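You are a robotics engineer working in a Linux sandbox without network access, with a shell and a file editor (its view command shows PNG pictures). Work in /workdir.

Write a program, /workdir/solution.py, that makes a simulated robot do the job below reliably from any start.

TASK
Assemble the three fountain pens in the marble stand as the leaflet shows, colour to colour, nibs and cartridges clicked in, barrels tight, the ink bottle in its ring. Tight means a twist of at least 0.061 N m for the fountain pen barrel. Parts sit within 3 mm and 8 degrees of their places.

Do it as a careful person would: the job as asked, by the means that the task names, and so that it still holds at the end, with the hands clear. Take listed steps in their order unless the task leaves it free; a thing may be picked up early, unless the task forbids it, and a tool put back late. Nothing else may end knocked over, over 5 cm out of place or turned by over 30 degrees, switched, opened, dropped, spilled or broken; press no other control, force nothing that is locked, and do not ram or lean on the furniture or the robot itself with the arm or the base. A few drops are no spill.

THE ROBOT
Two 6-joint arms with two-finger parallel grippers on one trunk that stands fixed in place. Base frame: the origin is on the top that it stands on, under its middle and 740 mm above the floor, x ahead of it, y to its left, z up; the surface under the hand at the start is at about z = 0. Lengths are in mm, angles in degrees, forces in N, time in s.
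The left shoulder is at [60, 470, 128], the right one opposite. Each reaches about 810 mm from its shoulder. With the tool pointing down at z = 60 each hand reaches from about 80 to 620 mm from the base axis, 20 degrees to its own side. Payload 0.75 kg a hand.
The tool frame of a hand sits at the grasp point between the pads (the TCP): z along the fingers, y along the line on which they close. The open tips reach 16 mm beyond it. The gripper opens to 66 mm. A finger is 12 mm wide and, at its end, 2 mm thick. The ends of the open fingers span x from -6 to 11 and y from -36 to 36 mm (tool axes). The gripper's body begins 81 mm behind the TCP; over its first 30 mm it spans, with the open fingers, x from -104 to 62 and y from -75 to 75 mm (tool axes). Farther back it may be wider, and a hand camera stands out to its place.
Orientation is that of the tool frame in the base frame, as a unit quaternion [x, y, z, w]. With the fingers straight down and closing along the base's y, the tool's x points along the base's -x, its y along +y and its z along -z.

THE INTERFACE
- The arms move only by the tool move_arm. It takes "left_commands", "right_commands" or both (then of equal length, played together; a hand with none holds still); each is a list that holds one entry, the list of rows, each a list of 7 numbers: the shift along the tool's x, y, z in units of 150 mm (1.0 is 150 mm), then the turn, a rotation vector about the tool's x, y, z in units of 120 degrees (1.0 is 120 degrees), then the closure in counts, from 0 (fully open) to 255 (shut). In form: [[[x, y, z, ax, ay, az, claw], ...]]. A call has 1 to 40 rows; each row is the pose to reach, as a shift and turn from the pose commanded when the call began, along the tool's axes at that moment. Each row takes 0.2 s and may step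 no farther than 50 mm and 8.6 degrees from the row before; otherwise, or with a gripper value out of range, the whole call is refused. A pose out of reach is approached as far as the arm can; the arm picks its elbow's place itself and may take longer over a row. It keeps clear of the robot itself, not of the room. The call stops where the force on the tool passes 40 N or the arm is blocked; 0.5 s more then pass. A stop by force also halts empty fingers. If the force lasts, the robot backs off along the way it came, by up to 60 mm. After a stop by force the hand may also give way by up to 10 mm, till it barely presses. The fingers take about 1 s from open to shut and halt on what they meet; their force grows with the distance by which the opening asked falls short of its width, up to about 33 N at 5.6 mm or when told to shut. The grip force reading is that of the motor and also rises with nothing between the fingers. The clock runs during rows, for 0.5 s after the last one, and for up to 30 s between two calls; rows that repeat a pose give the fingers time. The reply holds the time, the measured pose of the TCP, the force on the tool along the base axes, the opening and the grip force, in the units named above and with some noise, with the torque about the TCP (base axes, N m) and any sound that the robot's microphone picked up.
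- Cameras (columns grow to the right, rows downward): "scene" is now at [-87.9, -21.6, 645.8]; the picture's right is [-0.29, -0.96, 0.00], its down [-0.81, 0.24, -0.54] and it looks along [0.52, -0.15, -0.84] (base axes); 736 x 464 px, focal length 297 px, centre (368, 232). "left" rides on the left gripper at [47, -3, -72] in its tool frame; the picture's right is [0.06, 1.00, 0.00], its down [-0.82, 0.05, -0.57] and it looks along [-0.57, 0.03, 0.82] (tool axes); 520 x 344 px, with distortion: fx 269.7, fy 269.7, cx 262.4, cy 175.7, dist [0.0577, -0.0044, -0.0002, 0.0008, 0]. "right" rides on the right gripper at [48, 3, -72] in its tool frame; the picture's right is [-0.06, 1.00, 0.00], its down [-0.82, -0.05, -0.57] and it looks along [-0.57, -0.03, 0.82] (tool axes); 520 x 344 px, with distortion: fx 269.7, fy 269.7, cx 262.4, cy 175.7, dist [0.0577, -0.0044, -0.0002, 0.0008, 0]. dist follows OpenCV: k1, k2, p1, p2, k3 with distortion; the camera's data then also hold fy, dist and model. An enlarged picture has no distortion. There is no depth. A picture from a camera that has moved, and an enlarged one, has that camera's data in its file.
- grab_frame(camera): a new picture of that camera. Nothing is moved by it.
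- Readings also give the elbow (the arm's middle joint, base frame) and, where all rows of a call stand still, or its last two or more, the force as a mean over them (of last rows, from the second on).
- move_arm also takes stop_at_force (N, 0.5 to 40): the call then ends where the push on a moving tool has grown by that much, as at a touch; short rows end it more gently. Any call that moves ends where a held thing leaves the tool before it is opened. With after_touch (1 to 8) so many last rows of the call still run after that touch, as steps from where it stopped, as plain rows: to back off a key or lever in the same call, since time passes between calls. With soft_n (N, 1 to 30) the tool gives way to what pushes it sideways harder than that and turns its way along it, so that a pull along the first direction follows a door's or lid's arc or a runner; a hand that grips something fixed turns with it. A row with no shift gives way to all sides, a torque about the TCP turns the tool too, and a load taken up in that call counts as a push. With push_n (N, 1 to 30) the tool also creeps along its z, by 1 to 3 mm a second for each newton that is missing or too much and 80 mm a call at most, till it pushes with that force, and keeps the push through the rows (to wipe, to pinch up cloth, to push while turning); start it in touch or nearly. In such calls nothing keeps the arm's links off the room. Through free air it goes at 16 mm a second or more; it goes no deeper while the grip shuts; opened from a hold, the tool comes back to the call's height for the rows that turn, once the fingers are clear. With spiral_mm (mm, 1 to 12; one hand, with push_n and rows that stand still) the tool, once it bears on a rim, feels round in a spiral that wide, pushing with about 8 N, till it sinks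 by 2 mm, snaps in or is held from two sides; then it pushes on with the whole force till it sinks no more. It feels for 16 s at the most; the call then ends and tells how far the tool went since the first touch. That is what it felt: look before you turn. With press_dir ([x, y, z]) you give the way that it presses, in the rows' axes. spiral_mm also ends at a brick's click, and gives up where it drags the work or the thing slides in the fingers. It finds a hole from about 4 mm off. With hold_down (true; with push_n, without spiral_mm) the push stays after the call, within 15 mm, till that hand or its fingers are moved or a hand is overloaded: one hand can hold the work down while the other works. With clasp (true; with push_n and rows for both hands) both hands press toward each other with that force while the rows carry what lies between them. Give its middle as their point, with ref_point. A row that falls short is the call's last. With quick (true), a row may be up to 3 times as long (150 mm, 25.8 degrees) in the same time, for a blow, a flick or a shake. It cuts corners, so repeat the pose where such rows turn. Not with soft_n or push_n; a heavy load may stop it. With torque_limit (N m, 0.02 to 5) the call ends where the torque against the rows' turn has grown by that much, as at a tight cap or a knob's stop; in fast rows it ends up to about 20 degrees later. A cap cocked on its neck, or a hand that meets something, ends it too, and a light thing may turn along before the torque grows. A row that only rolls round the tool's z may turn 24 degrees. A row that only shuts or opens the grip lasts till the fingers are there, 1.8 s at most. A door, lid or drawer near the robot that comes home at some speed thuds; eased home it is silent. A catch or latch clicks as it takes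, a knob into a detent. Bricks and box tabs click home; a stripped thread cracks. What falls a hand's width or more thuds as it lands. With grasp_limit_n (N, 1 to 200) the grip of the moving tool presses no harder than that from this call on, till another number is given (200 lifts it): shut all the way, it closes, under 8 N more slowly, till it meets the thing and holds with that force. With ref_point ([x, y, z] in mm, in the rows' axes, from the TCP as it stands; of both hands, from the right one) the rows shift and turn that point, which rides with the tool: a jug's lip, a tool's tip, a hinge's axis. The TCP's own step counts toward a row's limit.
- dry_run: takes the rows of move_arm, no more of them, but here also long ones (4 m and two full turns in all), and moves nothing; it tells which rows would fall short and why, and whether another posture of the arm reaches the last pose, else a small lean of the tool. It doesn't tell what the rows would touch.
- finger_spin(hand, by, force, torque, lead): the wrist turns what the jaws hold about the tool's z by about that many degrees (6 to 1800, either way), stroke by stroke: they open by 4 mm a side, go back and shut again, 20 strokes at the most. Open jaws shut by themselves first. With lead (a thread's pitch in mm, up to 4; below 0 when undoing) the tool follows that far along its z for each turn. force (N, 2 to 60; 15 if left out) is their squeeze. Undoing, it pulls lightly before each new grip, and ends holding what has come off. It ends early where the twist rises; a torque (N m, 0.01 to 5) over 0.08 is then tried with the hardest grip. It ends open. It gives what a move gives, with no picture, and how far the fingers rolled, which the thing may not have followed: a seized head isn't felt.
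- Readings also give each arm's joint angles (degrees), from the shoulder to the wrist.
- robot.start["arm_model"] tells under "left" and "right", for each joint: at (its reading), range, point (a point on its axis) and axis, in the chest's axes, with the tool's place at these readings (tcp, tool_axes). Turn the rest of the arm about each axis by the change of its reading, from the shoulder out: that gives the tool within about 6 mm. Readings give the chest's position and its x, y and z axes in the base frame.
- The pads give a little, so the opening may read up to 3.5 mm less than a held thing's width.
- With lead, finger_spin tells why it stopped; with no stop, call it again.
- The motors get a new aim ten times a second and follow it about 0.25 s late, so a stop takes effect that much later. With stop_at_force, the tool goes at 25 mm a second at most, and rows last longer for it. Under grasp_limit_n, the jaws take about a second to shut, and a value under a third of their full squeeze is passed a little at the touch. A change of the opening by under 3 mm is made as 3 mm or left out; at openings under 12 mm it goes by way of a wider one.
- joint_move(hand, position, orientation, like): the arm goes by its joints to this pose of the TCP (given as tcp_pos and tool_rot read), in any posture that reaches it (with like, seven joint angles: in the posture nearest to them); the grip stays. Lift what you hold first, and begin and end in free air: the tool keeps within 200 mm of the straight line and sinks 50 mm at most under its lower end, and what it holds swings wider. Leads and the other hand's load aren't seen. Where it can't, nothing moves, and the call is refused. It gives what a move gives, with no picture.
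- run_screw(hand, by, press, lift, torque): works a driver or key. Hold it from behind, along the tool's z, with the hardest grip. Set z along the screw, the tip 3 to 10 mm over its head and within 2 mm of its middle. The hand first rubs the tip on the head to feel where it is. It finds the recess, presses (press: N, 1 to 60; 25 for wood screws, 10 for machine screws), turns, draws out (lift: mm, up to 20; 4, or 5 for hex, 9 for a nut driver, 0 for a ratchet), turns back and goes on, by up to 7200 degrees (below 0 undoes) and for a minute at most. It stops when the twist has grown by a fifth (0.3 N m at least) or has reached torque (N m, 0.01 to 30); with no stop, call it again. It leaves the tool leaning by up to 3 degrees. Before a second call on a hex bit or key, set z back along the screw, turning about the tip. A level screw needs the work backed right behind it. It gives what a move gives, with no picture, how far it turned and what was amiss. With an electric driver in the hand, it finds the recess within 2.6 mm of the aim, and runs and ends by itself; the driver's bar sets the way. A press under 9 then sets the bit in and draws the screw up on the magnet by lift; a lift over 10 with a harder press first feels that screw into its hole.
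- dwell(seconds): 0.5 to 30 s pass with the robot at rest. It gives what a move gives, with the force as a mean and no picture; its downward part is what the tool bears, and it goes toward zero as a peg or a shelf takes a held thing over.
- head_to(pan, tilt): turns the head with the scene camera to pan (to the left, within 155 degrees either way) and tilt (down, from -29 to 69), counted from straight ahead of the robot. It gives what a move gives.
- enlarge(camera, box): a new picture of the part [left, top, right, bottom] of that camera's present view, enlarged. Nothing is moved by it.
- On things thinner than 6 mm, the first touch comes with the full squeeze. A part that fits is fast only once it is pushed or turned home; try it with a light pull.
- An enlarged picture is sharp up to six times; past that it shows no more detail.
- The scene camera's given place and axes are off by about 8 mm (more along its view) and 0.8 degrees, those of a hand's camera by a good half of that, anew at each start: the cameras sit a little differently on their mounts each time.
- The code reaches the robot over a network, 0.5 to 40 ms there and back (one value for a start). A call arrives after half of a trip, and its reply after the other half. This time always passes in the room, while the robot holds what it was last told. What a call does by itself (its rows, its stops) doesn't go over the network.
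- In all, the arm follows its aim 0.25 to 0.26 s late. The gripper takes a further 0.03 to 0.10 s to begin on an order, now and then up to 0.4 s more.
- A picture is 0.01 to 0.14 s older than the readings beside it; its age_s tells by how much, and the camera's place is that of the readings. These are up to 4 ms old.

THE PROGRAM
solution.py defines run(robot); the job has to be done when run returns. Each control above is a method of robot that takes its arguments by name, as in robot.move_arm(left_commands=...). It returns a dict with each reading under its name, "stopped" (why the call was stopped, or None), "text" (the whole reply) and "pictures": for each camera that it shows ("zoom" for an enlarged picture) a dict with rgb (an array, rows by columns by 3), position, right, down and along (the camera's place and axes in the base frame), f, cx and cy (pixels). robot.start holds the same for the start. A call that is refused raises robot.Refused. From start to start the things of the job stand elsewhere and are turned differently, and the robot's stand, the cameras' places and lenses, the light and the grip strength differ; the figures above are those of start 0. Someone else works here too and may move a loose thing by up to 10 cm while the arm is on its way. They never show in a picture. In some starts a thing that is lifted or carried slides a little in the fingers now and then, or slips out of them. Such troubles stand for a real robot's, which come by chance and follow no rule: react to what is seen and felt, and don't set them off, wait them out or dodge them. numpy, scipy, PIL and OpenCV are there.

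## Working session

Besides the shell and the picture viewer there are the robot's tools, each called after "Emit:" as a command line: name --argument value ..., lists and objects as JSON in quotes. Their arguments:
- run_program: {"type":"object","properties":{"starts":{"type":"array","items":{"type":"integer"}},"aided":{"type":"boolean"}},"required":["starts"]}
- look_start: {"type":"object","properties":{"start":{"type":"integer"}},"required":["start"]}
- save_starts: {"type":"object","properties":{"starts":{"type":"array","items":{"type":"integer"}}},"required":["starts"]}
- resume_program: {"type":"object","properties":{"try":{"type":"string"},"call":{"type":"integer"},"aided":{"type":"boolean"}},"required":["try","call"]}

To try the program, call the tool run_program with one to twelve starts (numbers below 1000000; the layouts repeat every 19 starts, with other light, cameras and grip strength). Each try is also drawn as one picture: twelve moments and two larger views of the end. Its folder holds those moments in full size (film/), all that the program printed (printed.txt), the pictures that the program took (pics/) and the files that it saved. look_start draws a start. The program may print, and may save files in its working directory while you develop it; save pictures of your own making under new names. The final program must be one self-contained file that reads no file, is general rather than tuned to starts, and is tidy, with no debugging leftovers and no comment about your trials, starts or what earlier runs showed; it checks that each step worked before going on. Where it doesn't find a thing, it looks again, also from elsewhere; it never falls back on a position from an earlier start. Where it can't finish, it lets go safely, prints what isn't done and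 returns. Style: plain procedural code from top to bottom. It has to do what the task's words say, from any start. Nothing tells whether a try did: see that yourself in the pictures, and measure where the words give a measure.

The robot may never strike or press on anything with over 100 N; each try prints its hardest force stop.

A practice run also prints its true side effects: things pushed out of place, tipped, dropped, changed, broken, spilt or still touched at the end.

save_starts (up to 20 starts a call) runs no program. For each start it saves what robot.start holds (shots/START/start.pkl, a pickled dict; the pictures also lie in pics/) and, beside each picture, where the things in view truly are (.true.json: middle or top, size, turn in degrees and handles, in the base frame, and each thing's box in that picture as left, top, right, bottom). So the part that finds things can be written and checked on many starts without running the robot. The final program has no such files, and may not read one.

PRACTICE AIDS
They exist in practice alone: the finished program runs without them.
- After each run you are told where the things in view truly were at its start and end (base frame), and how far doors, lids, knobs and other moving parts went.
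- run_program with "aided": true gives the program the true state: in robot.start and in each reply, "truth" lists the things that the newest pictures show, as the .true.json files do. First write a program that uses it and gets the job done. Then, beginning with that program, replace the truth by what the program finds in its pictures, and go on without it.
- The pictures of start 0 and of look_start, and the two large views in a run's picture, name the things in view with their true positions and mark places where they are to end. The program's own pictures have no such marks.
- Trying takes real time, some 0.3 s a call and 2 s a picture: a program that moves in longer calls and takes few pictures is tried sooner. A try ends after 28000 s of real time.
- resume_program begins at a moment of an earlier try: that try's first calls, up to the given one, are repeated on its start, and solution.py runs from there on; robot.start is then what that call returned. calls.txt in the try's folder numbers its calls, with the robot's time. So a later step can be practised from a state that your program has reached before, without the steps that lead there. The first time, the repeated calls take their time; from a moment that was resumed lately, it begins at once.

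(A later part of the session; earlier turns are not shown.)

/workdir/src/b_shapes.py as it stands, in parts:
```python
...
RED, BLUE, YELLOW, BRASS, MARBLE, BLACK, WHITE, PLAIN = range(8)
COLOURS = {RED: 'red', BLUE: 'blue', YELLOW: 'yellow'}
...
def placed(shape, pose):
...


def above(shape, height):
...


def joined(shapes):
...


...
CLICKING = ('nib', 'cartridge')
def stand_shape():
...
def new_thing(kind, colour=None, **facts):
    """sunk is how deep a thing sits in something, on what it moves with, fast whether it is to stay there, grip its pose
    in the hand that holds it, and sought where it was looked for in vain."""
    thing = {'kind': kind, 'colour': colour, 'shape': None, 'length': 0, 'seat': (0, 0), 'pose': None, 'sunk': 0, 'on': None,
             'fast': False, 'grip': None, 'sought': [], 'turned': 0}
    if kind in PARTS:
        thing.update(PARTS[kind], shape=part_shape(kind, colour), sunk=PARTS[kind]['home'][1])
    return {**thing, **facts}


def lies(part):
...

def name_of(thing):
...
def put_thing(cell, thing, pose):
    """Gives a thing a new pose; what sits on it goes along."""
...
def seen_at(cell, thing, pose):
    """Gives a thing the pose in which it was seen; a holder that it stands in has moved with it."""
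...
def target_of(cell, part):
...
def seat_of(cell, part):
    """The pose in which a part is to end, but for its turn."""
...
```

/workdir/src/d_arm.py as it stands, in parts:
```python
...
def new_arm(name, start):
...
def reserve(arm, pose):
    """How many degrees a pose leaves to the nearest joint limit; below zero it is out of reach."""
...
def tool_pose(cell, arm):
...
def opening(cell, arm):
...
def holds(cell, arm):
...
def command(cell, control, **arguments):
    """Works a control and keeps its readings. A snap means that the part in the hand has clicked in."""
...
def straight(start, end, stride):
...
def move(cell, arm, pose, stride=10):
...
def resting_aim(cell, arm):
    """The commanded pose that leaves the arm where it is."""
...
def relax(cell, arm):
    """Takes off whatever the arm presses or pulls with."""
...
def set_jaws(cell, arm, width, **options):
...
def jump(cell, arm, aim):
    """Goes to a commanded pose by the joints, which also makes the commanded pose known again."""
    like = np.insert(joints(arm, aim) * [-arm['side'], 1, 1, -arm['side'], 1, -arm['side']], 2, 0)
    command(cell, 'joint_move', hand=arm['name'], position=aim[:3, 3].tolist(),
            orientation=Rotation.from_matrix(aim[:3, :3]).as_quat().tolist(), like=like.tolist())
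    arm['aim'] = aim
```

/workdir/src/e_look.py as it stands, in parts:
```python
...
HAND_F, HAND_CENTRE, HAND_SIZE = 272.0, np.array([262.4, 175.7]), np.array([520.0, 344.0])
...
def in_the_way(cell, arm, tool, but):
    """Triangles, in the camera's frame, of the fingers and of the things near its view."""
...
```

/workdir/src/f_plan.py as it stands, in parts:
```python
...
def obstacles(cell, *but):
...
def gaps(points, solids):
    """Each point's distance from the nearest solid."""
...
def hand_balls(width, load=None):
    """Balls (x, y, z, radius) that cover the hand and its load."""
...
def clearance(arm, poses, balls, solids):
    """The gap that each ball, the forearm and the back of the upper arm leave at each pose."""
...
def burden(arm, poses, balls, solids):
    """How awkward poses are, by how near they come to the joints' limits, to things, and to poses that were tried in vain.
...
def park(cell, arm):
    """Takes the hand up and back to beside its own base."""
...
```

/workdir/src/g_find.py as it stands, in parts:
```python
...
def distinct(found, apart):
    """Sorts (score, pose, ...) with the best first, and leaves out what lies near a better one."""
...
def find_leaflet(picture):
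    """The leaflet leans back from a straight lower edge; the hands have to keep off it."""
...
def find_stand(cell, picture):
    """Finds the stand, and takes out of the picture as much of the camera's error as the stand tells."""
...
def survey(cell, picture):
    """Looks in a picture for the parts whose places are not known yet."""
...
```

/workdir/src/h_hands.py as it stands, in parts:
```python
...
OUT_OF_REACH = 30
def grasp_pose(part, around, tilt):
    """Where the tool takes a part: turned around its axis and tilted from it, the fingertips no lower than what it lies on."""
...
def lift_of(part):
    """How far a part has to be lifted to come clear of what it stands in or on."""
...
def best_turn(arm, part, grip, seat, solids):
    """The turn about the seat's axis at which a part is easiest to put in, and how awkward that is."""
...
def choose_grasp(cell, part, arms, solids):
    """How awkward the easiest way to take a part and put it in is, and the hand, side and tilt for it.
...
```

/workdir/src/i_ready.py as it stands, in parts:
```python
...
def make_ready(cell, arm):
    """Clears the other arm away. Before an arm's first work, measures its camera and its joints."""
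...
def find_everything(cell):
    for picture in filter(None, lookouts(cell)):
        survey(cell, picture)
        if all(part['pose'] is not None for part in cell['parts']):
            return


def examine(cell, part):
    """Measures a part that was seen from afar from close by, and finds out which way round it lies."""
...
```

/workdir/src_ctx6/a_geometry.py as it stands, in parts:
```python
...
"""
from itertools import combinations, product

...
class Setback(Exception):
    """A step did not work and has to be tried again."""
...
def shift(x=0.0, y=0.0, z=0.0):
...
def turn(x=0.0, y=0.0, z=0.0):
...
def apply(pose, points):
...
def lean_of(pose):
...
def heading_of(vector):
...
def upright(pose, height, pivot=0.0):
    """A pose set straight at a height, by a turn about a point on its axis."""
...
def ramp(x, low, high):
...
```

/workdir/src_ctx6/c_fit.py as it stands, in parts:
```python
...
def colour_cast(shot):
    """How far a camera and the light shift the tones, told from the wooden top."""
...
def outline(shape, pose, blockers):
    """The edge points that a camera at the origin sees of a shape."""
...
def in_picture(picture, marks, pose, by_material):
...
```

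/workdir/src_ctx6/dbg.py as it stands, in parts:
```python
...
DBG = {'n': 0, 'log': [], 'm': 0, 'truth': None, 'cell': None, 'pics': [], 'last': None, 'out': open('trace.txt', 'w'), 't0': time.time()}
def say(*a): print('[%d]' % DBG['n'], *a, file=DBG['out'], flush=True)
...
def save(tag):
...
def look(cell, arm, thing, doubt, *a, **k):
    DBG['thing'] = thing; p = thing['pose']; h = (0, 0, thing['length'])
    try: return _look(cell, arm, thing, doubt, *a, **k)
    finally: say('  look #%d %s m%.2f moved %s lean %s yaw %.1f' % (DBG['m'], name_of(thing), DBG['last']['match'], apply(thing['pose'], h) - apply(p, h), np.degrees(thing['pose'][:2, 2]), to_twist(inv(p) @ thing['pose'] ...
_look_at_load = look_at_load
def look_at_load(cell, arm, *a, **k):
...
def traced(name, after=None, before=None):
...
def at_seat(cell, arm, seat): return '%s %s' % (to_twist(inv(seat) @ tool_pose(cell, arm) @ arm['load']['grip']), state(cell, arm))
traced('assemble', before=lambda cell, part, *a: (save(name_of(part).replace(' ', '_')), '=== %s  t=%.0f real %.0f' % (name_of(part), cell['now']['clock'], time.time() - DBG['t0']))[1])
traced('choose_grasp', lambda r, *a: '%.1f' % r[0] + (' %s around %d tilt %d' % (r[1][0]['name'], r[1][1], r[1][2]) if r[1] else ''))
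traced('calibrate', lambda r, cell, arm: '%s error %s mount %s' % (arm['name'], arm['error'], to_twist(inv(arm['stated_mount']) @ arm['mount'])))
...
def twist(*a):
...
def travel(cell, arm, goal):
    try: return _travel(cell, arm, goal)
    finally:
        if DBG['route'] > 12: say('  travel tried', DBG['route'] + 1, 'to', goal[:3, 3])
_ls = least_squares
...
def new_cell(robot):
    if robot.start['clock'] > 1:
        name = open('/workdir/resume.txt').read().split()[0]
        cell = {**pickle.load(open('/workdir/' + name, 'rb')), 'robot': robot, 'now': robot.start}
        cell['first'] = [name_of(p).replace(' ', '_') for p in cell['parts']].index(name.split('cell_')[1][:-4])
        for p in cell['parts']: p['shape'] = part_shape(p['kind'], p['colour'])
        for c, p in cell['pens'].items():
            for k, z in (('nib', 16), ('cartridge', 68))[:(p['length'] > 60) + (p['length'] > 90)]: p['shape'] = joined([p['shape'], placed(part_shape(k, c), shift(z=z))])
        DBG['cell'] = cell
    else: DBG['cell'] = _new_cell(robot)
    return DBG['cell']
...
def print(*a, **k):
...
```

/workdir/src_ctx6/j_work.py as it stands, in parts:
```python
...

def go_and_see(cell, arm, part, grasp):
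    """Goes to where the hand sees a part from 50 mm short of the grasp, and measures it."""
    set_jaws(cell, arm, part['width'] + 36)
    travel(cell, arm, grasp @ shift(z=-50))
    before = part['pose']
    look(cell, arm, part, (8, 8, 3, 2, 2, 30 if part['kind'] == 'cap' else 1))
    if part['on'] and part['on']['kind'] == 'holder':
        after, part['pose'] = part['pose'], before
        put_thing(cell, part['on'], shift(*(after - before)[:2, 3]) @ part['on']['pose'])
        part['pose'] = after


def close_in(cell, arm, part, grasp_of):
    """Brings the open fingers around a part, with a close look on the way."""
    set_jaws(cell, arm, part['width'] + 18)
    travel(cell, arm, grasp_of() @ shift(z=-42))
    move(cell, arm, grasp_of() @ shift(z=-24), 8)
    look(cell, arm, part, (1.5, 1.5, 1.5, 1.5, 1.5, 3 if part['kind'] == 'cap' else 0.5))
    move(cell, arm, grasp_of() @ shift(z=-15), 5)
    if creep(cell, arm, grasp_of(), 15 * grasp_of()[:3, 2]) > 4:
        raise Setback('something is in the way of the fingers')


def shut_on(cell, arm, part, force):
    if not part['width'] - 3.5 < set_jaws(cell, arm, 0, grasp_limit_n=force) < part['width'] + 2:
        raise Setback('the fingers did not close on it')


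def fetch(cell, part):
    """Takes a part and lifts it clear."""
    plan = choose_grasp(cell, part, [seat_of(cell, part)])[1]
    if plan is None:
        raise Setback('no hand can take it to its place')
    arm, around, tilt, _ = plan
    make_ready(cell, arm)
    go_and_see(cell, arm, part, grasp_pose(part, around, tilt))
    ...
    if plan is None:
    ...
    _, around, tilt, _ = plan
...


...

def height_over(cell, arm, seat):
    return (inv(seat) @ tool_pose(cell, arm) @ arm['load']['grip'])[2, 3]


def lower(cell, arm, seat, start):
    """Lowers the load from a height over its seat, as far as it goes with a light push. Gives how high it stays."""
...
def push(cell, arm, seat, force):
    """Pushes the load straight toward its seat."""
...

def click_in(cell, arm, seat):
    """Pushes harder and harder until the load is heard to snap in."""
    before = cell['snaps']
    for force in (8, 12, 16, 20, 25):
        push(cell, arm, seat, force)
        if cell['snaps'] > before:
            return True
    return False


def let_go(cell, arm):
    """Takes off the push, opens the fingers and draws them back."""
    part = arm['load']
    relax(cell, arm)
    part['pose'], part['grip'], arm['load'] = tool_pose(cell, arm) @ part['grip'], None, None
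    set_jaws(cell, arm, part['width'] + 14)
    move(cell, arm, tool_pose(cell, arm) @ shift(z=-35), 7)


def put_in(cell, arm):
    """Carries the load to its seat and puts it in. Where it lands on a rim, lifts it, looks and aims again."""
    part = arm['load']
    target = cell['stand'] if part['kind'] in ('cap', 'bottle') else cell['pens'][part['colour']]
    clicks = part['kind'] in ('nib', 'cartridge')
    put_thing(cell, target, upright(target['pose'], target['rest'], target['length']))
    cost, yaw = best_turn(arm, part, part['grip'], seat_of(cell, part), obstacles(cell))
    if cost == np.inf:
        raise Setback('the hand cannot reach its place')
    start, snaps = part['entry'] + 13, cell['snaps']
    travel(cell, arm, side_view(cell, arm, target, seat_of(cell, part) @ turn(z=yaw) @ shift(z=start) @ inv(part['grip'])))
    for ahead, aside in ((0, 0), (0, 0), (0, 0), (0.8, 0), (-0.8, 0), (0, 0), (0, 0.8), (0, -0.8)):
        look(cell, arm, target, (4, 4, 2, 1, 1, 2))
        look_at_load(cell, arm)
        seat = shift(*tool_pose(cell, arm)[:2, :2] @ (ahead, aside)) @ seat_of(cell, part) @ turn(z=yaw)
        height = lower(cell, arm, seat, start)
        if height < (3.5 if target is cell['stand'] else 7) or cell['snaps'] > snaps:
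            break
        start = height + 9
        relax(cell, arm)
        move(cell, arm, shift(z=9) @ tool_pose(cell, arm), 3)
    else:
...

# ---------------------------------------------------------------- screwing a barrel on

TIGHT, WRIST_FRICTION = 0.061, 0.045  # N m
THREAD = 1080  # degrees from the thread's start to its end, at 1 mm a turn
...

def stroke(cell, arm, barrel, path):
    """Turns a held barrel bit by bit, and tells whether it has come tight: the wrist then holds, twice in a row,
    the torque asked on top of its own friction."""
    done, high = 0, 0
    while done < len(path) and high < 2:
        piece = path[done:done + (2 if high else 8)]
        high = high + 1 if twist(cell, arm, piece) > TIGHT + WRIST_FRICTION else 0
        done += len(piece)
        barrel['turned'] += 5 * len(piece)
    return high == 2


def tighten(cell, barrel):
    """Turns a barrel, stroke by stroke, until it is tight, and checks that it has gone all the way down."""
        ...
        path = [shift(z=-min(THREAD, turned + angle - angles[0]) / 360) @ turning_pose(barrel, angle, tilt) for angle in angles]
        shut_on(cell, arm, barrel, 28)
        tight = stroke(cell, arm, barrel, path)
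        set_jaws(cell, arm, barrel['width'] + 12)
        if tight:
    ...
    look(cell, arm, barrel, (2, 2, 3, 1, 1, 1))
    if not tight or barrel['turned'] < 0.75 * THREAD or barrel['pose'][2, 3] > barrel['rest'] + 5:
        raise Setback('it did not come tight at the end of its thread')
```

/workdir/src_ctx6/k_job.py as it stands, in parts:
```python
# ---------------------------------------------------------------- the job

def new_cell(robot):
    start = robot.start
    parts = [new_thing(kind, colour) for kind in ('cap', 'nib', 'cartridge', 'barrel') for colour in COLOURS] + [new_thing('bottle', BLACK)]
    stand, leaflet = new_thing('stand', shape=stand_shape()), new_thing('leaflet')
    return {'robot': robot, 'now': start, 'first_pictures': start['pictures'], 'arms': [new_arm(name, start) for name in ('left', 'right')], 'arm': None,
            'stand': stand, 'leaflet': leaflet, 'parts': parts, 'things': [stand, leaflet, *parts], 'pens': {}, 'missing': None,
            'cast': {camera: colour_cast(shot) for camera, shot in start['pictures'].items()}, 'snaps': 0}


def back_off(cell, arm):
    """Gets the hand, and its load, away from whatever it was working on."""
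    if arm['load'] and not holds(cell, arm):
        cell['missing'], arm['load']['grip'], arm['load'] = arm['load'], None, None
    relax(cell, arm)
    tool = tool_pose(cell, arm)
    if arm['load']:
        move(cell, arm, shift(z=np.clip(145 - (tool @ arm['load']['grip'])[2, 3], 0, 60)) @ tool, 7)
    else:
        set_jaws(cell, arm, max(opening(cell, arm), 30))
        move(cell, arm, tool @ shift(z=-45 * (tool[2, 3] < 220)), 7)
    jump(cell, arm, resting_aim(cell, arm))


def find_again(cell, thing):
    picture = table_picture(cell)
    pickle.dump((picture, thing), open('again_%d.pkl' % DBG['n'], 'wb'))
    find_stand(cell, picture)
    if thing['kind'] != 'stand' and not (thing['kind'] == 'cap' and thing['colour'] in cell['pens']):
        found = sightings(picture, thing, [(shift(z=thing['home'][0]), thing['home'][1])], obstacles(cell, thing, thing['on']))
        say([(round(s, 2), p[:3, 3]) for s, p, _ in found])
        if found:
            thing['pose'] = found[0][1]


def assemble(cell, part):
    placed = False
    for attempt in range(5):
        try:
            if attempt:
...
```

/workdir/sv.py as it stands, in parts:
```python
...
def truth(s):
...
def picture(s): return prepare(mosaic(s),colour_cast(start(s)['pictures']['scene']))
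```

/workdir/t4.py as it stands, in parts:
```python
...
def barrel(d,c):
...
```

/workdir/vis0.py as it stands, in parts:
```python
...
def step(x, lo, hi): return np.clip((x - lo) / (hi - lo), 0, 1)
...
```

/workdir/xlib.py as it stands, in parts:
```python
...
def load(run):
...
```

```bash
cd /workdir; cat > ed.py <<'E'
def edit(p, *pairs):
    s=open(p).read()
    for a,b in pairs:
        if isinstance(a,tuple):
            i=s.index(a[0]); j=s.index(a[1],i) if a[1] else len(s); s=s[:i]+b+s[j:]
        else:
            assert s.count(a)==1,(p,a,s.count(a)); s=s.replace(a,b)
    open(p,'w').write(s)
E
python3 - <<'E'
from ed import edit
edit('src/d_arm.py',
(("    command(cell, 'joint_move'", None), '''    with suppress(cell['robot'].Refused):
        command(cell, 'joint_move', hand=arm['name'], position=aim[:3, 3].tolist(),
                orientation=Rotation.from_matrix(aim[:3, :3]).as_quat().tolist(), like=like.tolist())
        arm['aim'] = aim


'''))
edit('src/a_geometry.py',("from itertools","from contextlib import suppress\nfrom itertools"))
edit('src/b_shapes.py',("'sought': [], 'turned': 0}","'sought': [], 'fumbles': 0, 'turned': 0}"))
edit('src/j_work.py',
(('def go_and_see','def close_in'),'''def go_and_see(cell, arm, part, grasp):
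    """Goes to where the hand sees a part from 50 mm short of the grasp, and measures it."""
    set_jaws(cell, arm, part['width'] + (18 if lies(part) else 36))
    travel(cell, arm, grasp @ shift(z=-50))
    look(cell, arm, part, (8, 8, 3, 2, 2, 30 if part['kind'] == 'cap' else 1))


'''),
("part['width'] + 2:","part['width'] + 3.5:"),
(('def fetch','def height_over'),'''def plan_grasp(cell, part, arms):
    plan = choose_grasp(cell, part, arms, obstacles(cell, part))[1]
    if plan is None:
        raise Setback('the fingers cannot get at it')
    return plan


def fetch(cell, part):
    """Takes a part and lifts it clear."""
    arm, around, tilt = plan_grasp(cell, part, cell['arms'])
    make_ready(cell, arm)
    go_and_see(cell, arm, part, grasp_pose(part, around, tilt))
    _, around, tilt = plan_grasp(cell, part, [arm])
    close_in(cell, arm, part, lambda: grasp_pose(part, around, tilt))
    grasp, lift = grasp_pose(part, around, tilt), lift_of(part)
    off = apply(inv(tool_pose(cell, arm)), grasp[:3, 3])
    shut_on(cell, arm, part, 200)
    part.update(grip=shift(off[0], 0, off[2]) @ inv(grasp) @ part['pose'], on=None, sunk=0, sought=[], fumbles=0)
    arm['load'] = part
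    move(cell, arm, shift(z=lift) @ tool_pose(cell, arm), 5)


def let_go(cell, arm):
    """Takes off the push, opens the fingers and draws them back."""
    part = arm['load']
    relax(cell, arm)
    part['pose'], part['grip'], arm['load'] = tool_pose(cell, arm) @ part['grip'], None, None
    set_jaws(cell, arm, part['width'] + 14)
    move(cell, arm, tool_pose(cell, arm) @ shift(z=-35), 7)


def set_down(cell, arm):
    """Sets the load on a free spot of the table, turned so that it is easy to take from there to its seat."""
    part, solids, balls = arm['load'], obstacles(cell), hand_balls(arm['load']['width'] + 14)
    held = tool_pose(cell, arm) @ part['grip']
    ends = apply(held, [(0, 0, 0), (0, 0, part['length'])])
    resting = shift(*-ends.mean(0)[:2], part['radius'] * np.sin(np.radians(lean_of(held))) - ends[:, 2].min()) @ held
    spots = [(min(gaps(np.array([x, y, 20]), solids[1:]), 90) - np.hypot(x - 250, y) / 20, shift(x, y)) for x in range(80, 441, 30) for y in range(-330, 331, 30)]
    best = np.inf, None
    for (room, spot), yaw in product(distinct(spots, 45)[:10], range(0, 360, 30)):
        pose = spot @ turn(z=yaw) @ resting
        tool = pose @ inv(part['grip'])
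        cost = burden(arm, [shift(z=5) @ tool, shift(z=40) @ tool], balls, solids) + 8 * ramp(room, 70, 30)
        if cost < best[0] and best[0] > 12:
            cost += min(choose_grasp(cell, {**part, 'pose': pose}, cell['arms'], solids)[0], 2 * OUT_OF_REACH)
            best = min(best, (cost, tool), key=lambda entry: entry[0])
    if best[1] is None:
        raise Setback('there is no room to set it down')
    travel(cell, arm, shift(z=30) @ best[1])
    creep(cell, arm, shift(z=-4) @ best[1], np.array([0, 0, -34]))
    cell['missing'] = part
    let_go(cell, arm)


# ---------------------------------------------------------------- putting a part in

def view_of(cell, arm, target, pose):
    """How much of a target's outline the camera sees from a tool pose; what lies near the load's lower end counts most."""
    frame = {'f': HAND_F, 'centre': HAND_CENTRE, 'rgb': np.empty((344, 520, 0))}
    seen = inv(pose @ arm['mount']) @ target['pose']
    marks = in_picture(frame, outline(above(target['shape'], target['sunk']), seen, in_the_way(cell, arm, pose, target)), seen, False)
    mouth = apply(seat_of(cell, arm['load']), (0, 0, arm['load']['entry']))
    return marks['weight'] @ (0.2 + (norm(apply(target['pose'], marks['point']) - mouth, axis=1) < 40))


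def side_view(cell, arm, target, hover):
    """A pose beside the hovering one, and no farther from it than need be, from which the camera sees the target well."""
    balls, solids = hand_balls(opening(cell, arm), arm['load']), obstacles(cell)
    least_gap, best = min(5, clearance(arm, [hover], balls, solids).min() - 1), (0, hover)
    for radius, yaw in [(0, 0), *product((16, 26, 50, 80), range(0, 360, 45))]:
        pose = turn(z=yaw) @ shift(radius, 0, 4) @ turn(z=-yaw) @ hover
        if (radius < 50 or best[0] < 90) and reserve(arm, pose) > 2 and clearance(arm, straight(hover, pose, 15), balls, solids).min() > least_gap:
            best = max(best, (view_of(cell, arm, target, pose) / (1 + radius / 150), pose), key=lambda entry: entry[0])
    return best[1]


'''),
(('def click_in','# ---------------------------------------------------------------- screwing'),'''def click_in(cell, arm, seat):
    """Pushes harder and harder until the load is heard to snap in."""
    for force in (8, 12, 16, 20, 25):
        if not arm['load']['fast']:
            push(cell, arm, seat, force)
    if not arm['load']['fast']:
        raise Setback('it did not click in')


def is_in(cell, part):
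    """Whether a part has clicked in or, if it is not one that clicks, was last seen in its seat."""
    if part['fast'] or part['kind'] in CLICKING or part['grip'] is not None:
        return part['fast']
    off = inv(seat_of(cell, part)) @ part['pose']
    return norm(off[:2, 3]) < 8 and abs(off[2, 3]) < (7 if part['kind'] == 'barrel' else 4) and lean_of(off) < 8


def put_in(cell, arm):
    """Carries the load to its seat and puts it in. Where it lands on a rim, lifts it, looks and aims again."""
    part, target = arm['load'], target_of(cell, arm['load'])
    put_thing(cell, target, upright(target['pose'], target['seat'][0], target['length']))
    cost, yaw = best_turn(arm, part, part['grip'], seat_of(cell, part), obstacles(cell))
    if cost == np.inf or part['fumbles'] > 2:
        set_down(cell, arm)
        raise Setback('it has to be taken anew')
    top = start = part['entry'] + 13
    for count, (ahead, aside) in enumerate(((0, 0), (0, 0), (0, 0), (0.8, 0), (-0.8, 0), (0, 0), (0, 0.8), (0, -0.8))):
        if count and view_of(cell, arm, target, tool_pose(cell, arm)) < 25:
            move(cell, arm, shift(z=top - start) @ tool_pose(cell, arm), 5)
            start = top
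        if start == top:
            travel(cell, arm, side_view(cell, arm, target, seat_of(cell, part) @ turn(z=yaw) @ shift(z=top) @ inv(part['grip'])))
        look(cell, arm, target, (4, 4, 2, 1, 1, 2))
        look_at_load(cell, arm)
        seat = shift(*tool_pose(cell, arm)[:2, :2] @ (ahead, aside)) @ seat_of(cell, part) @ turn(z=yaw)
        height = lower(cell, arm, seat, start)
        if height < (3.5 if target is cell['stand'] else 7) or part['fast']:
            break
        start = height + 9
        relax(cell, arm)
        move(cell, arm, shift(z=9) @ tool_pose(cell, arm), 3)
    else:
        raise Setback(f'it stuck {height:.0f} mm above its seat')
    if part['kind'] in CLICKING:
        click_in(cell, arm, seat)
    part.update(on=target, sunk=part['seat'][1])
    let_go(cell, arm)
    look(cell, arm, part, (2, 2, 3, 1, 1, 3))
    if not is_in(cell, part):
        raise Setback('it is not down on its seat')


'''),
(('def stroke(','def tighten'),'''def stroke(cell, arm, barrel, path):
    """Turns a held barrel along a path in steps of 5 degrees, two at a time near the thread's end, and tells whether it has
    come tight: the wrist then holds, three times in a row, the torque asked on top of its own friction."""
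    done, high = 0, 0
    while done < len(path) and high < 3:
        piece = path[done:done + (2 if high or barrel['turned'] > THREAD - 45 else 8)]
        high = high + 1 if twist(cell, arm, piece) > TIGHT + WRIST_FRICTION else 0
        done += len(piece)
        barrel['turned'] += 5 * len(piece)
    return high == 3


'''),
("""        shut_on(cell, arm, barrel, 28)
""","""        shut_on(cell, arm, barrel, 28)
        barrel['fast'] = True
"""),
("barrel['rest'] + 5","barrel['seat'][0] + 5"))
open('src/k_job.py','w').write('''# ---------------------------------------------------------------- the job

def new_cell(robot):
    start = robot.start
    parts = [new_thing(kind, colour) for kind in ('cap', 'nib', 'cartridge', 'barrel') for colour in COLOURS] + [new_thing('bottle', BLACK)]
    stand, leaflet = new_thing('stand', shape=stand_shape(), fast=True), new_thing('leaflet')
    return {'robot': robot, 'now': start, 'first_pictures': start['pictures'], 'arms': [new_arm(name, start) for name in ('left', 'right')], 'arm': None,
            'stand': stand, 'leaflet': leaflet, 'parts': parts, 'things': [stand, leaflet, *parts], 'pens': {}, 'missing': None, 'upset': False,
            'cast': {camera: colour_cast(shot) for camera, shot in start['pictures'].items()}}


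def back_off(cell, arm):
    """Gets a hand, and its load, away from whatever it was working on."""
    part, tool = arm['load'], tool_pose(cell, arm)
    arm['tried'].append(tool)
    if part and not holds(cell, arm):
        part.update(pose=shift(*tool[:2, 3]), grip=None, on=None, sunk=0)
        cell['missing'], arm['load'] = part, None
    elif part and part['fast']:
        let_go(cell, arm)
    elif part:
        part.update(on=None, sunk=0, fumbles=part['fumbles'] + 1)
    relax(cell, arm)
    if arm['load']:
        move(cell, arm, shift(z=np.clip(145 - (tool @ part['grip'])[2, 3], 0, 60)) @ tool, 7)
    elif tool[2, 3] < 220:
        set_jaws(cell, arm, max(opening(cell, arm) + 8, 26))
        move(cell, arm, tool_pose(cell, arm) @ shift(z=-45), 7)
    jump(cell, arm, resting_aim(cell, arm))


def persist(cell, name, step, *arguments):
    """Does a step, and after a setback backs off and does what remains of it. Tells whether it got done."""
    for arm in cell['arms']:
        arm['tried'] = []
    for _ in range(10):
        try:
            if cell['upset']:
                command(cell, 'dwell', seconds=1)
                for arm in cell['arms']:
                    back_off(cell, arm)
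                cell['upset'] = False
            step(cell, *arguments)
            return True
        except (Setback, cell['robot'].Refused) as setback:
            print(f'{name}: {setback}')
            cell['upset'] = True
    return False


def assemble(cell, part):
    if part['pose'] is None or cell['missing']:
        find_again(cell, cell['missing'] or part)
    if not is_in(cell, part):
        if part['grip'] is None:
            fetch(cell, part)
        put_in(cell, cell['arm'])
    target = target_of(cell, part)
    part.update(on=target, sunk=part['seat'][1])
    if part['kind'] == 'barrel':
        tighten(cell, part)
    if part['kind'] == 'cap':
        cell['pens'][part['colour']] = part
    if part['kind'] in CLICKING:
        rise = part['seat'][0] - target['seat'][0]
        target.update(shape=joined([target['shape'], placed(part['shape'], shift(z=rise))]), length=rise + part['length'])
        cell['things'] = [thing for thing in cell['things'] if thing is not part]
    part['fast'] = True


def clear_hands(cell):
    """Sets down what a hand still holds, and takes both hands away."""
    for arm in cell['arms']:
        if arm['load']:
            set_down(cell, arm)
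        park(cell, arm)
    cell['missing'] = None


def run(robot):
    cell, undone = new_cell(robot), []
    found = persist(cell, 'looking round', find_everything)
    for part in cell['parts']:
        if not found or any(other['colour'] == part['colour'] for other in undone):
            undone.append(part)
        elif not persist(cell, name_of(part), assemble, part):
            undone.append(part)
            persist(cell, 'clearing the hands', clear_hands)
    persist(cell, 'clearing the hands', clear_hands)
    print('Not done: ' + ', '.join(map(name_of, undone)) if undone else 'The three pens and the bottle are in the stand.')
''')
edit('src/i_ready.py',("""        if all(part['pose'] is not None for part in cell['parts']):
            return
""","""        if all(part['pose'] is not None for part in cell['parts']):
            break
    if cell['stand']['pose'] is None:
        raise Setback('the stand is nowhere to be seen')
"""))
edit('src/dbg.py',
(("traced('assemble'","traced('choose_grasp'"),'''_persist = persist
def persist(cell, name, step, *a):
    if DBG.get('skip'):
        if name.replace(' ', '_') != DBG['skip']: return True
        DBG['skip'] = None
    if a: save(name.replace(' ', '_')); say('===', name, 't=%.0f real %.0f' % (cell['now']['clock'], time.time() - DBG['t0']))
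    if a: plan_trouble(cell, a[0])
    r = _persist(cell, name, step, *a)
    if not r and CONF.get('stop'): raise SystemError('gave up')
    return r
CONF = eval(open('/workdir/conf.txt').read())
def plan_trouble(cell, part):
    rng = np.random.default_rng([int(1000 * abs(cell['first_pictures']['scene']['position'][0])), CONF.get('seed', 0), len(part['kind']), part['colour']])
    DBG['drop'] = None
    if rng.random() < CONF.get('drop', {}).get(part['kind'], 0):
        DBG['drop'] = ('creep', rng.integers(0, 14)) if rng.random() < CONF.get('creep', 0.25) else ('travel', rng.random() ** 1.5)
    if rng.random() < CONF.get('move', {}).get(part['kind'], 0):
        d = turn(z=rng.random() * 360)[:2, 0] * rng.uniform(30, 100); say('BELIEF MOVED', d); seen_at(cell, part, shift(*d) @ part['pose'])
_follow = follow
def follow(cell, arm, path, settle=0):
    d = DBG.get('drop'); load = arm['load']
    if d and load and d[0] == 'creep' and DBG.get('creeping'): DBG['drop'] = 'creep', d[1] - 1
    if d and load and (settle and d[0] == 'travel' or d[0] == 'creep' and DBG.get('creeping') and d[1] <= 0):
        k = int(d[1] * (len(path) - 1)) if settle else 0; DBG['drop'] = None
        if k: _follow(cell, arm, path[:k])
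        say('DROP', name_of(load), d, 'at', (tool_pose(cell, arm) @ load['grip'])[:3, 3])
        arm['load'] = None; arm['claw'] = int(255 * (1 - (load['width'] + 8) / 66)); _follow(cell, arm, path[k:k + 4], 2); set_jaws(cell, arm, 0); arm['load'] = load
        raise Setback('dropped on purpose')
    _follow(cell, arm, path, settle)
_creep = creep
def creep(*a):
    DBG['creeping'] = True
    try: return _creep(*a)
    finally: DBG['creeping'] = False
def truths(thing):
    T = DBG['truth'] or []; T = T['things'] if isinstance(T, dict) else T
    return [t for t in T if {'cap': 'pen cap'}.get(thing['kind'], thing['kind']) in t['name']]
_sightings = sightings
def sightings(picture, part, postures, solids):
    t0 = time.time(); r = _sightings(picture, part, postures, solids)
    if len(postures) > 1:
        cv2.imwrite('search_%d.jpg' % DBG['n'], np.clip(picture['rgb'], 0, 255).astype(np.uint8)[:, :, ::-1])
        pickle.dump(dict(shots=DBG['pics'][-1], pose=picture['pose'], part={**part, 'on': None}, solids=solids, truth=DBG['truth']), open('search_%d.pkl' % DBG['n'], 'wb'))
        say('  sightings %.0fs' % (time.time() - t0), *['%.2f %s %s |' % (s, apply(p, (0, 0, part['length'] / 2)), 'head %d' % heading_of(p[:3, 2]) if lean_of(p) > 30 else 'up') for s, p, _ in r[:3]])
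        say('  truth', *[(t['centre'], t['tilt'], t['yaw']) for t in truths(part) if t['tilt'] > 5])
    return r
_find_again = find_again
def find_again(cell, thing):
    save('again_%d' % DBG['n']); return _find_again(cell, thing)
traced('set_down', lambda r, cell, arm: '%s' % cell['missing']['pose'][:3, 3], lambda *a: '')
traced('side_view', lambda r, cell, arm, target, hover: 'off %s worth %.0f' % ((r - hover)[:3, 3], _view_of(cell, arm, target, r)))
_view_of = view_of
'''),
("traced('choose_grasp', lambda r, *a: '%.1f' % r[0] + (' %s around %d tilt %d' % (r[1][0]['name'], r[1][1], r[1][2]) if r[1] else ''))","traced('plan_grasp', lambda r, cell, part, arms: '%s around %d tilt %d cost %.1f' % (r[0]['name'], r[1], r[2], choose_grasp(cell, part, [r[0]], obstacles(cell, part))[0]))"),
("'  look #%d %s m%.2f moved","'  look #%d %s m%.2f L%d moved"),
("DBG['last']['match'], apply(thing['pose'], h)","DBG['last']['match'], DBG['last'].get('length', 0), apply(thing['pose'], h)"),
(("        name = open('/workdir/resume.txt')","        DBG['cell'] = cell"),'''        name, DBG['skip'] = (open('/workdir/resume.txt').read().split() + [None])[:2]
        cell = {**pickle.load(open('/workdir/' + name, 'rb')), 'robot': robot, 'now': robot.start}
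        DBG['skip'] = DBG['skip'] or name.split('cell_')[1][:-4]
'''),
("    if a: plan_trouble(cell, a[0])","    if a and not cell['missing']: plan_trouble(cell, a[0])"),
("if DBG['route'] > 12: say","if DBG['route'] > 60: say"))
E
echo "{'drop': {'cap': .5, 'nib': .5, 'cartridge': .5, 'barrel': .5, 'bottle': .7}}" > conf.txt; ./build.sh dbg.py
cat > s1.py <<'E'
from sv import *
import sys,time
NAME=dict(cap='pen cap',nib='nib section',cartridge='ink cartridge',barrel='barrel',bottle='ink bottle')
class R: pass
if __name__=='__main__':
  for s in map(int,sys.argv[1:]):
    t0=time.time(); p=picture(s); T=truth(s); R.start=start(s); cell=new_cell(R); find_stand(cell,p); cell['leaflet']['pose']=find_leaflet(p); survey(cell,p); st=cell['stand']
    ts=[t for t in T if 'stand' in t['name']][0]; d=st['pose'][:2,3]-ts['centre'][:2]; E=[]
    for part in cell['parts']:
        tt=np.array([t['centre'][:2] for t in T if NAME[part['kind']] in t['name']]+[[1e3,1e3]])
        E.append(-1 if part['pose'] is None else int(norm(tt-(part['pose'][:2,3]-d),axis=1).min()))
    print(s,E,[(round(heading_of(h['pose'][:3,0]))) for h in cell['things'] if h['kind']=='holder'],round(time.time()-t0),flush=True)
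    pickle.dump({k:v for k,v in cell.items() if k not in('now','robot','first_pictures')},open(f'tmp/cell{s}.pkl','wb'))
E
export OMP_NUM_THREADS=1; (python3 s1.py 0 1 2 3 4 5 6 7 8 9 > tmp/s1a.txt 2>&1 &) ; python3 s1.py 10 11 12 13 14 15 16 17 18 > tmp/s1b.txt 2>&1; sleep 10; cat tmp/s1a.txt tmp/s1b.txt
```

```text
0 [4, 5, 6, 5, 7, 6, 4, 2, 2, 2, 3, 0, 5] [-167, -162] 16
1 [3, 2, 3, 3, 2, 2, 1, 1, 44, 2, 1, 3, 1] [174, 170] 17
2 [2, 1, 1, 1, 1, 1, 2, 1, 0, 2, 1, 0, 1] [-158, 174] 14
3 [2, 3, 1, 3, 3, 2, 5, 5, 4, 4, 5, 4, 4] [179, -174] 16
4 [5, 2, 2, 0, 2, 1, 3, 3, 2, 3, 4, 3, 2] [165, 176] 14
5 [1, 3, 3, 4, 5, 5, 4, 4, 2, 2, 4, 2, 2] [-173, -175] 16
6 [0, 0, 0, 0, 1, 0, 0, 0, 0, 0, 1, 1, 0] [-171, 159] 15
7 [2, 2, 1, 0, 0, 0, 1, 0, 44, 0, 0, 0, 1] [174, 165] 16
8 [2, 1, 2, 0, 0, 1, 2, 2, 2, 3, 2, 3, 1] [-145, -171] 16
10 [0, 3, 2, 1, 0, 1, 1, 0, 1, 1, 2, 1, 3] [166, 167] 18
11 [1, 2, 1, 2, 4, 2, 7, 7, 6, 7, 8, 5, 3] [168, 159] 19
12 [3, 4, 0, 1, 1, 1, 1, 44, 89, 1, 1, 1, 1] [150, 178] 12
13 [4, 2, 2, 4, 4, 3, 2, 1, 1, 2, 2, 1, 2] [-168, 167] 19
14 [1, 3, 0, 1, 1, 2, 2, 2, 3, 2, 2, 1, 3] [-160, 167] 11
15 [0, 4, 0, 1, 1, 1, 2, 1, 0, 2, 2, 0, 0] [-172, -178] 13
16 [0, 2, 1, 1, 2, 1, 2, 2, 1, 2, 1, 3, 2] [-146, -176] 12
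17 [1, 2, 2, 1, 1, 1, 1510, 1472, 1433, 0, 0, 0, 1] [179, -165] 17
18 [1, 0, 0, 2, 1, 1, 1, 0, 0, 0, 1, 2, 0] [156, 146] 15
```

Emit:
run_program --starts '[40,42]' --aided true

```text
start 40: the program ran to its end; ended at 1982 s after 1080 calls; force stops 0; side effects: none; picture: runs/028_start40/film.png
truly, at the start (base frame, mm): marble pen stand middle [157.0, -54.0, 24.0], turned -90.0 degrees; fountain pen cap middle [306.0, 256.0, 29.0], turned 126.0 degrees; fountain pen cap middle [262.0, 6.0, 29.0], turned 84.0 degrees; fountain pen cap middle [305.0, -33.0, 29.0], turned -174.0 degrees; ink bottle middle [342.0, -93.0, 27.0], turned -5.0 degrees; nib section middle [298.0, 91.0, 44.0], turned 84.0 degrees; ink cartridge middle [173.0, -345.0, 37.0], turned 113.0 degrees; fountain pen barrel middle [208.0, -282.0, 57.0], turned 113.0 degrees; nib section middle [308.0, 181.0, 44.0], turned 84.0 degrees; ink cartridge middle [156.0, -304.0, 37.0], turned 113.0 degrees; fountain pen barrel middle [225.0, -323.0, 57.0], turned 113.0 degrees; nib section middle [303.0, 136.0, 44.0], turned 84.0 degrees; ink cartridge middle [138.0, -262.0, 37.0], turned 113.0 degrees; fountain pen barrel middle [191.0, -240.0, 57.0], turned 113.0 degrees; letter block middle [313.0, 515.0, 21.0], turned -90.0 degrees; thumb nut middle [405.0, 540.0, 7.0], turned 90.0 degrees
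truly, at the end (base frame, mm): marble pen stand middle [157.0, -54.0, 24.0], turned -90.0 degrees; fountain pen cap middle [163.0, 26.0, 53.0], turned 28.0 degrees; fountain pen cap middle [164.0, -26.0, 53.0], turned 90.0 degrees; fountain pen cap middle [163.0, -78.0, 53.0], turned 90.0 degrees; ink bottle middle [158.0, -135.0, 51.0], turned -63.0 degrees; fountain pen barrel middle [163.0, 26.0, 131.0], turned -111.0 degrees; nib section middle [191.0, -33.0, 30.0], turned -10.0 degrees; ink cartridge middle [156.0, -304.0, 37.0], turned 113.0 degrees; fountain pen barrel middle [225.0, -323.0, 57.0], turned 113.0 degrees; fountain pen barrel middle [163.0, -78.0, 131.0], turned 23.0 degrees; letter block middle [247.0, 465.0, 21.0], turned -90.0 degrees; letter block middle [247.0, 515.0, 21.0], turned -90.0 degrees; letter block middle [313.0, 515.0, 21.0], turned -90.0 degrees; blue type tray middle [280.0, 490.0, 6.0], turned -90.0 degrees; cartridge holder middle [183.0, -292.0, 16.0], turned -67.0 degrees; thumb nut middle [405.0, 540.0, 7.0], turned 90.0 degrees
blue cap: dropped on purpose
blue cap: it has to be taken anew
blue cap: something is in the way of the fingers
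blue cap: something is in the way of the fingers
blue cap: something is in the way of the fingers
blue nib: dropped on purpose
blue nib: the fingers cannot get at it
blue nib: the fingers cannot get at it
blue nib: the fingers cannot get at it
blue nib: the fingers cannot get at it
blue nib: the fingers cannot get at it
blue nib: the fingers cannot get at it
blue nib: the fingers cannot get at it
blue nib: the fingers cannot get at it
blue nib: the fingers cannot get at it
red cartridge: the right arm has no clear way
red barrel: dropped on purpose
red barrel: the red cap is not where it was
red barrel: the red cap is not where it was
red barrel: the red cap is not where it was
red barrel: it has to be taken anew
bottle: dropped on purpose
Not done: blue nib, blue cartridge, blue barrel

start 42: the program ran to its end; ended at 4787 s after 2337 calls; force stops 0; side effects: none; picture: runs/028_start42/film.png
truly, at the start (base frame, mm): marble pen stand middle [249.0, -50.0, 24.0], turned -76.0 degrees; fountain pen cap middle [420.0, 187.0, 29.0], turned 98.0 degrees; fountain pen cap middle [374.0, -113.0, 29.0], turned 140.0 degrees; fountain pen cap middle [327.0, 163.0, 29.0], turned -118.0 degrees; ink bottle middle [82.0, -39.0, 27.0], turned -5.0 degrees; nib section middle [184.0, 138.0, 44.0], turned 85.0 degrees; ink cartridge middle [266.0, -309.0, 37.0], turned 74.0 degrees; fountain pen barrel middle [333.0, -281.0, 57.0], turned 74.0 degrees; nib section middle [193.0, 228.0, 44.0], turned 85.0 degrees; ink cartridge middle [278.0, -265.0, 37.0], turned 74.0 degrees; fountain pen barrel middle [321.0, -324.0, 57.0], turned 74.0 degrees; nib section middle [188.0, 183.0, 44.0], turned 85.0 degrees; fountain pen barrel middle [345.0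, -238.0, 57.0], turned 74.0 degrees; letter block middle [313.0, 515.0, 21.0], turned -90.0 degrees; thumb nut middle [405.0, 540.0, 7.0], turned 90.0 degrees; blue type tray middle [280.0, 490.0, 6.0], turned -90.0 degrees
truly, at the end (base frame, mm): marble pen stand middle [249.0, -50.0, 24.0], turned -76.0 degrees; fountain pen cap middle [236.0, 29.0, 53.0], turned 44.0 degrees; fountain pen cap middle [248.0, -22.0, 53.0], turned 42.0 degrees; fountain pen cap middle [261.0, -72.0, 53.0], turned 164.0 degrees; ink bottle middle [110.0, -96.0, 27.0], turned -141.0 degrees; nib section middle [205.0, 71.0, 23.0], turned 60.0 degrees; ink cartridge middle [266.0, -309.0, 37.0], turned 74.0 degrees; fountain pen barrel middle [333.0, -281.0, 57.0], turned 74.0 degrees; fountain pen barrel middle [248.0, -22.0, 131.0], turned -4.0 degrees; nib section middle [261.0, -72.0, 72.0], turned 143.0 degrees; ink cartridge middle [268.0, -119.0, 28.0], turned -83.0 degrees; fountain pen barrel middle [345.0, -238.0, 57.0], turned 74.0 degrees; letter block middle [247.0, 465.0, 21.0], turned -90.0 degrees; letter block middle [247.0, 515.0, 21.0], turned -90.0 degrees; letter block middle [313.0, 515.0, 21.0], turned -90.0 degrees; blue type tray middle [280.0, 490.0, 6.0], turned -90.0 degrees
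red cap: dropped on purpose
red nib: dropped on purpose
red nib: the red nib is not where it was
red nib: the red nib is not where it was
red nib: the red nib is not where it was
red nib: the red nib is not where it was
red nib: the red nib is not where it was
red nib: the red nib is not where it was
red nib: the red nib is not where it was
red nib: the red nib is not where it was
red nib: the red nib is nowhere to be seen
yellow cartridge: dropped on purpose
yellow cartridge: the fingers cannot get at it
yellow cartridge: the fingers cannot get at it
yellow cartridge: the fingers cannot get at it
yellow cartridge: the fingers cannot get at it
yellow cartridge: the fingers cannot get at it
yellow cartridge: the fingers cannot get at it
yellow cartridge: the fingers cannot get at it
yellow cartridge: the fingers cannot get at it
yellow cartridge: the fingers cannot get at it
bottle: dropped on purpose
bottle: it stuck 6 mm above its seat
bottle: it stuck 6 mm above its seat
bottle: it stuck 6 mm above its seat
bottle: it has to be taken anew
bottle: it stuck 6 mm above its seat
bottle: it stuck 6 mm above its seat
bottle: it stuck 6 mm above its seat
bottle: it has to be taken anew
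bottle: it stuck 6 mm above its seat
Not done: red nib, red cartridge, yellow cartridge, red barrel, yellow barrel, bottle
```

```bash
cd /workdir; cat > tr.sh <<'E'
#!/bin/sh
# compact view of a trace: tr.sh RUN from to [width]
awk -F'[][]' -v a=${2:-0} -v b=${3:-99999} '$2>=a && $2<=b' "$1/trace.txt" | grep -v -e saved -e "misses" | sed -e 's/np.float64//g' -e 's/  */ /g' -e 's/\[ /[/g' -e 's/ \]/]/g' | cut -c1-${4:-150}
E
grep -e === -e DROP runs/028_start40/trace.txt | cut -c1-100; ./tr.sh runs/028_start40 60 290
```

```text
[9] === red cap t=8 real 21
[65] === blue cap t=121 real 76
[82] DROP blue cap ('travel', 0.9966637945838983) at [175.  -18.2  99.4]
[273] === yellow cap t=536 real 314
[311] === red nib t=598 real 341
[358] === blue nib t=670 real 369
[376] DROP blue nib ('travel', 0.9966637945838983) at [194.6   9.7 101.7]
[466] === yellow nib t=898 real 518
[512] === red cartridge t=962 real 546
[556] === yellow cartridge t=1047 real 586
[590] === red barrel t=1101 real 611
[608] DROP red barrel ('travel', 0.9142445951679856) at [170.8  20.9 177.9]
[900] === yellow barrel t=1632 real 894
[1007] === bottle t=1835 real 985
[1024] DROP bottle ('travel', 0.42131620605388853) at [286.  -97.8 118.2]
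[61] creep left 3.0: -0.1,0.9,-1 -0.8,1.2,-1 -0.5,0.7,-1 -0.5,-0.2,1 0.0,-0.5,-1 0.3,-0.0,0 0.5,0.1,0 0.2,-0.2,-0 0.2,-0.1,0 0.2,-0.1,-1 0.5,-0.1,-0 0
[61] lower [0.5 -0.3 -0. 0.1 -0.3 -0.2] F [-0.9 -3. 12.8] w 15.4 g 33
[65] look #9 red cap m0.98 L166 moved [0.2 0.1 0.1] lean [-0.2 -0.1] yaw 0.2 est-true [-3.1 7. -0.] tilt 0
[65] === blue cap t=121 real 76
[65] plan_grasp left around 30 tilt 0 cost 0.0
[69] look #10 blue cap m0.95 L201 moved [-0.9 0.1 -0.6] lean [0. -0.4] yaw -35.5 est-true [-4.1 7.6 -0.6] tilt 0
[69] plan_grasp left around 30 tilt 0 cost 0.0
[73] look #11 blue cap m0.96 L205 moved [-0.2 -0.1 0.2] lean [-0.1 -0.3] yaw 0.0 est-true [-4.2 7.4 -0.5] tilt 0
[79] creep left 0.7: -0.9,0.6,-1 -0.0,0.4,-1 0.3,0.0,0 0.2,0.4,-0 0.1,0.6,-1
[81] side_view off [16. 0. 4.] worth 396
[82] DROP blue cap ('travel', 0.9966637945838983) at [175. -18.2 99.4]
[84] PRINT blue cap: dropped on purpose
[98] sightings 35s 1.58 [238.9 34.6 9.5] head 59 | 1.40 [239.3 34.6 9.5] head -120 | 1.05 [249. 51.1 9.5] head 59 |
[98] truth ([243.0, 28.0, 8.0], 90, 137.0)
[105] look #13 blue cap m0.98 L237 moved [-32.2 -47.9 -1.7] lean [-33.5 -46.5] yaw -9.1 est-true [-4.8 7.3 -0.3] tilt 90
[105] plan_grasp left around 179 tilt -78 cost 39.6
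[109] look #14 blue cap m0.99 L247 moved [0.6 -0.3 0.1] lean [-33.5 -46.5] yaw 0.0 est-true [-4.1 7. -0.1] tilt 90
[109] plan_grasp left around 179 tilt -78 cost 39.3
[113] look #15 blue cap m0.99 L248 moved [-0.1 0.1 0.1] lean [-33.5 -46.5] yaw 0.0 est-true [-4.2 7.1 0.] tilt 90
[119] creep left 0.0: 0.4,0.4,-0 0.6,0.8,-0 -0.2,0.6,-1 -0.1,0.3,-1 -0.6,-0.2,-0
[121] set_down 
[133] creep left 2.5: 0.5,0.9,-1 -0.4,1.2,-0 -0.2,0.1,0 -0.2,-0.5,-0 -0.5,0.4,0 0.9,0.1,-0 0.9,-0.1,1 0.1,-0.0,-0 -0.0,-0.3,0 -0.6,-0.1,-0 -0.6,0.0,-2
[136] set_down [127.7 203.3 7.9]
[136] PRINT blue cap: it has to be taken anew
[150] sightings 38s 1.55 [110.4 179.1 9.5] head 59 | 1.40 [111.4 179.9 9.5] head -120 | 1.08 [116.5 189.9 9.5] head 59 |
[150] truth ([114.0, 173.0, 8.0], 90, 54.0)
[156] look #17 blue cap m0.98 L302 moved [-31.9 -48.3 -1.2] lean [-33.4 -46.5] yaw -9.0 est-true [-4.1 6.5 0.2] tilt 90
[156] plan_grasp left around 180 tilt -66 cost 12.1
[161] look #18 blue cap m0.99 L265 moved [0.2 -0.2 0.6] lean [-33.5 -46.5] yaw 0.5 est-true [-3.9 6.2 0.9] tilt 90
[161] plan_grasp left around 179 tilt -66 cost 12.1
[165] look #19 blue cap m0.99 L264 moved [-0.2 0. 0.1] lean [-33.5 -46.5] yaw -0.0 est-true [-4.1 6.2 0.9] tilt 90
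[167] creep left 65.2: 10.0,3.4,-54
[167] PRINT blue cap: something is in the way of the fingers
[174] plan_grasp right around 179 tilt -66 cost 13.0
[188] look #20 stand m0.93 L1239 moved [-5. 1.5 1.7] lean [1.4 -1.8] yaw -1.7 est-true [-7.4 7.8 1.7] tilt 0
[190] look #21 stand m0.92 L1280 moved [0.7 -0.2 -1.6] lean [-0.4 0.1] yaw 0.1 est-true [-2.4 6.9 -1.6] tilt 0
[192] look #22 stand m0.87 L1256 moved [-0.9 1. 1.2] lean [0.5 -0.] yaw -0.1 est-true [-3.6 8. 1.1] tilt 0
[194] look #23 stand m0.92 L1622 moved [-0.2 -0.1 0.6] lean [0.4 -0.] yaw 0.1 est-true [-2.9 6.9 0.6] tilt 0
[194] calibrate right error [0.2 -0. 0.4 -1.6 1.2 -1.2 0.1 9.5 0.6] mount [0.4 -9.3 4.5 0.2 0.1 -0.2]
[199] look #24 blue cap m0.98 L261 moved [2. 1.9 0.1] lean [-33.5 -46.5] yaw 0.2 est-true [-2.1 8.1 1.1] tilt 90
[199] plan_grasp right around 179 tilt -66 cost 11.4
[203] look #25 blue cap m0.98 L262 moved [0. 0.1 -0.2] lean [-33.5 -46.5] yaw 0.0 est-true [-2.1 8.2 0.7] tilt 90
[205] creep left 19.4: 1.2,1.1,-7
[205] PRINT blue cap: something is in the way of the fingers
[212] plan_grasp left around 179 tilt -66 cost 13.2
[219] look #26 blue cap m0.99 L265 moved [-2. -1.6 0.2] lean [-33.5 -46.5] yaw -0.2 est-true [-4.1 6.6 1.] tilt 90
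[219] plan_grasp left around 179 tilt -66 cost 13.5
[223] look #27 blue cap m0.99 L252 moved [-0.2 -0.1 -0.1] lean [-33.5 -46.5] yaw -0.0 est-true [-4.3 6.5 0.9] tilt 90
[225] creep left 25.4: -18.5,-0.2,-19
[225] PRINT blue cap: something is in the way of the fingers
[232] plan_grasp right around 179 tilt -66 cost 14.4
[239] look #28 blue cap m0.98 L241 moved [2.1 1.6 -0.1] lean [-33.5 -46.5] yaw 0.2 est-true [-2.2 8.1 0.8] tilt 90
[239] plan_grasp right around 179 tilt -66 cost 13.3
[243] look #29 blue cap m0.97 L262 moved [-0. 0.2 -0.2] lean [-33.5 -46.5] yaw 0.0 est-true [-2.3 8.3 0.6] tilt 90
[249] creep left 0.2: 0.2,1.1,-2 -0.5,1.2,-2 -0.7,0.5,-0 -0.2,-0.1,1 0.6,-0.9,-0
[251] side_view off [-35.4 -35.4 4.] worth 184
[254] look #30 stand m0.82 L248 moved [-0.4 2.2 0.7] lean [0.1 -0.3] yaw 0.0 est-true [-3.3 9.1 0.7] tilt 0
[255] load #31 m0.92 tip moved [-0.4 0.2 -0.2] turn [-0.4 -0.2 0.2] est-true [-4. 9.1 0.8] tilt 1
[269] creep left 2.8: -2.0,1.7,-2 -0.9,-0.3,-2 -0.7,-0.6,-1 -0.0,0.8,1 -0.3,1.1,1 0.3,0.3,1 0.8,-0.3,0 0.5,-1.0,-1 0.6,-2.0,-2 0.8,-1.3,-3 0.5,-1.1,-1
[269] lower [-0.7 -0.8 -0.2 0.1 1. -0.] F [0.2 3.9 2.7] w 17.9 g 33
[273] look #32 blue cap m0.98 L152 moved [0. -0.2 -0.6] lean [-0.2 -0.8] yaw 0.5 est-true [-4.5 8.9 0.3] tilt 0
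[273] === yellow cap t=536 real 314
[273] plan_grasp right around 30 tilt 0 cost 0.0
[278] look #33 yellow cap m0.99 L202 moved [-1.5 -1.2 -0.3] lean [-0.2 0.1] yaw 5.9 est-true [-3.3 6.1 -0.3] tilt 0
[278] plan_grasp right around 30 tilt 0 cost 0.0
[282] look #34 yellow cap m0.94 L212 moved [-0.1 0.3 -0.3] lean [-0.2 0.1] yaw 0.0 est-true [-3.5 6.4 -0.7] tilt 0
[288] creep left -0.8: -2.7,1.9,-4 -2.5,2.1,-3 -0.7,-0.2,-2 -0.5,0.2,-2 0.5,2.0,1
[290] side_view off [11.3 -11.3 4.] worth 370
```

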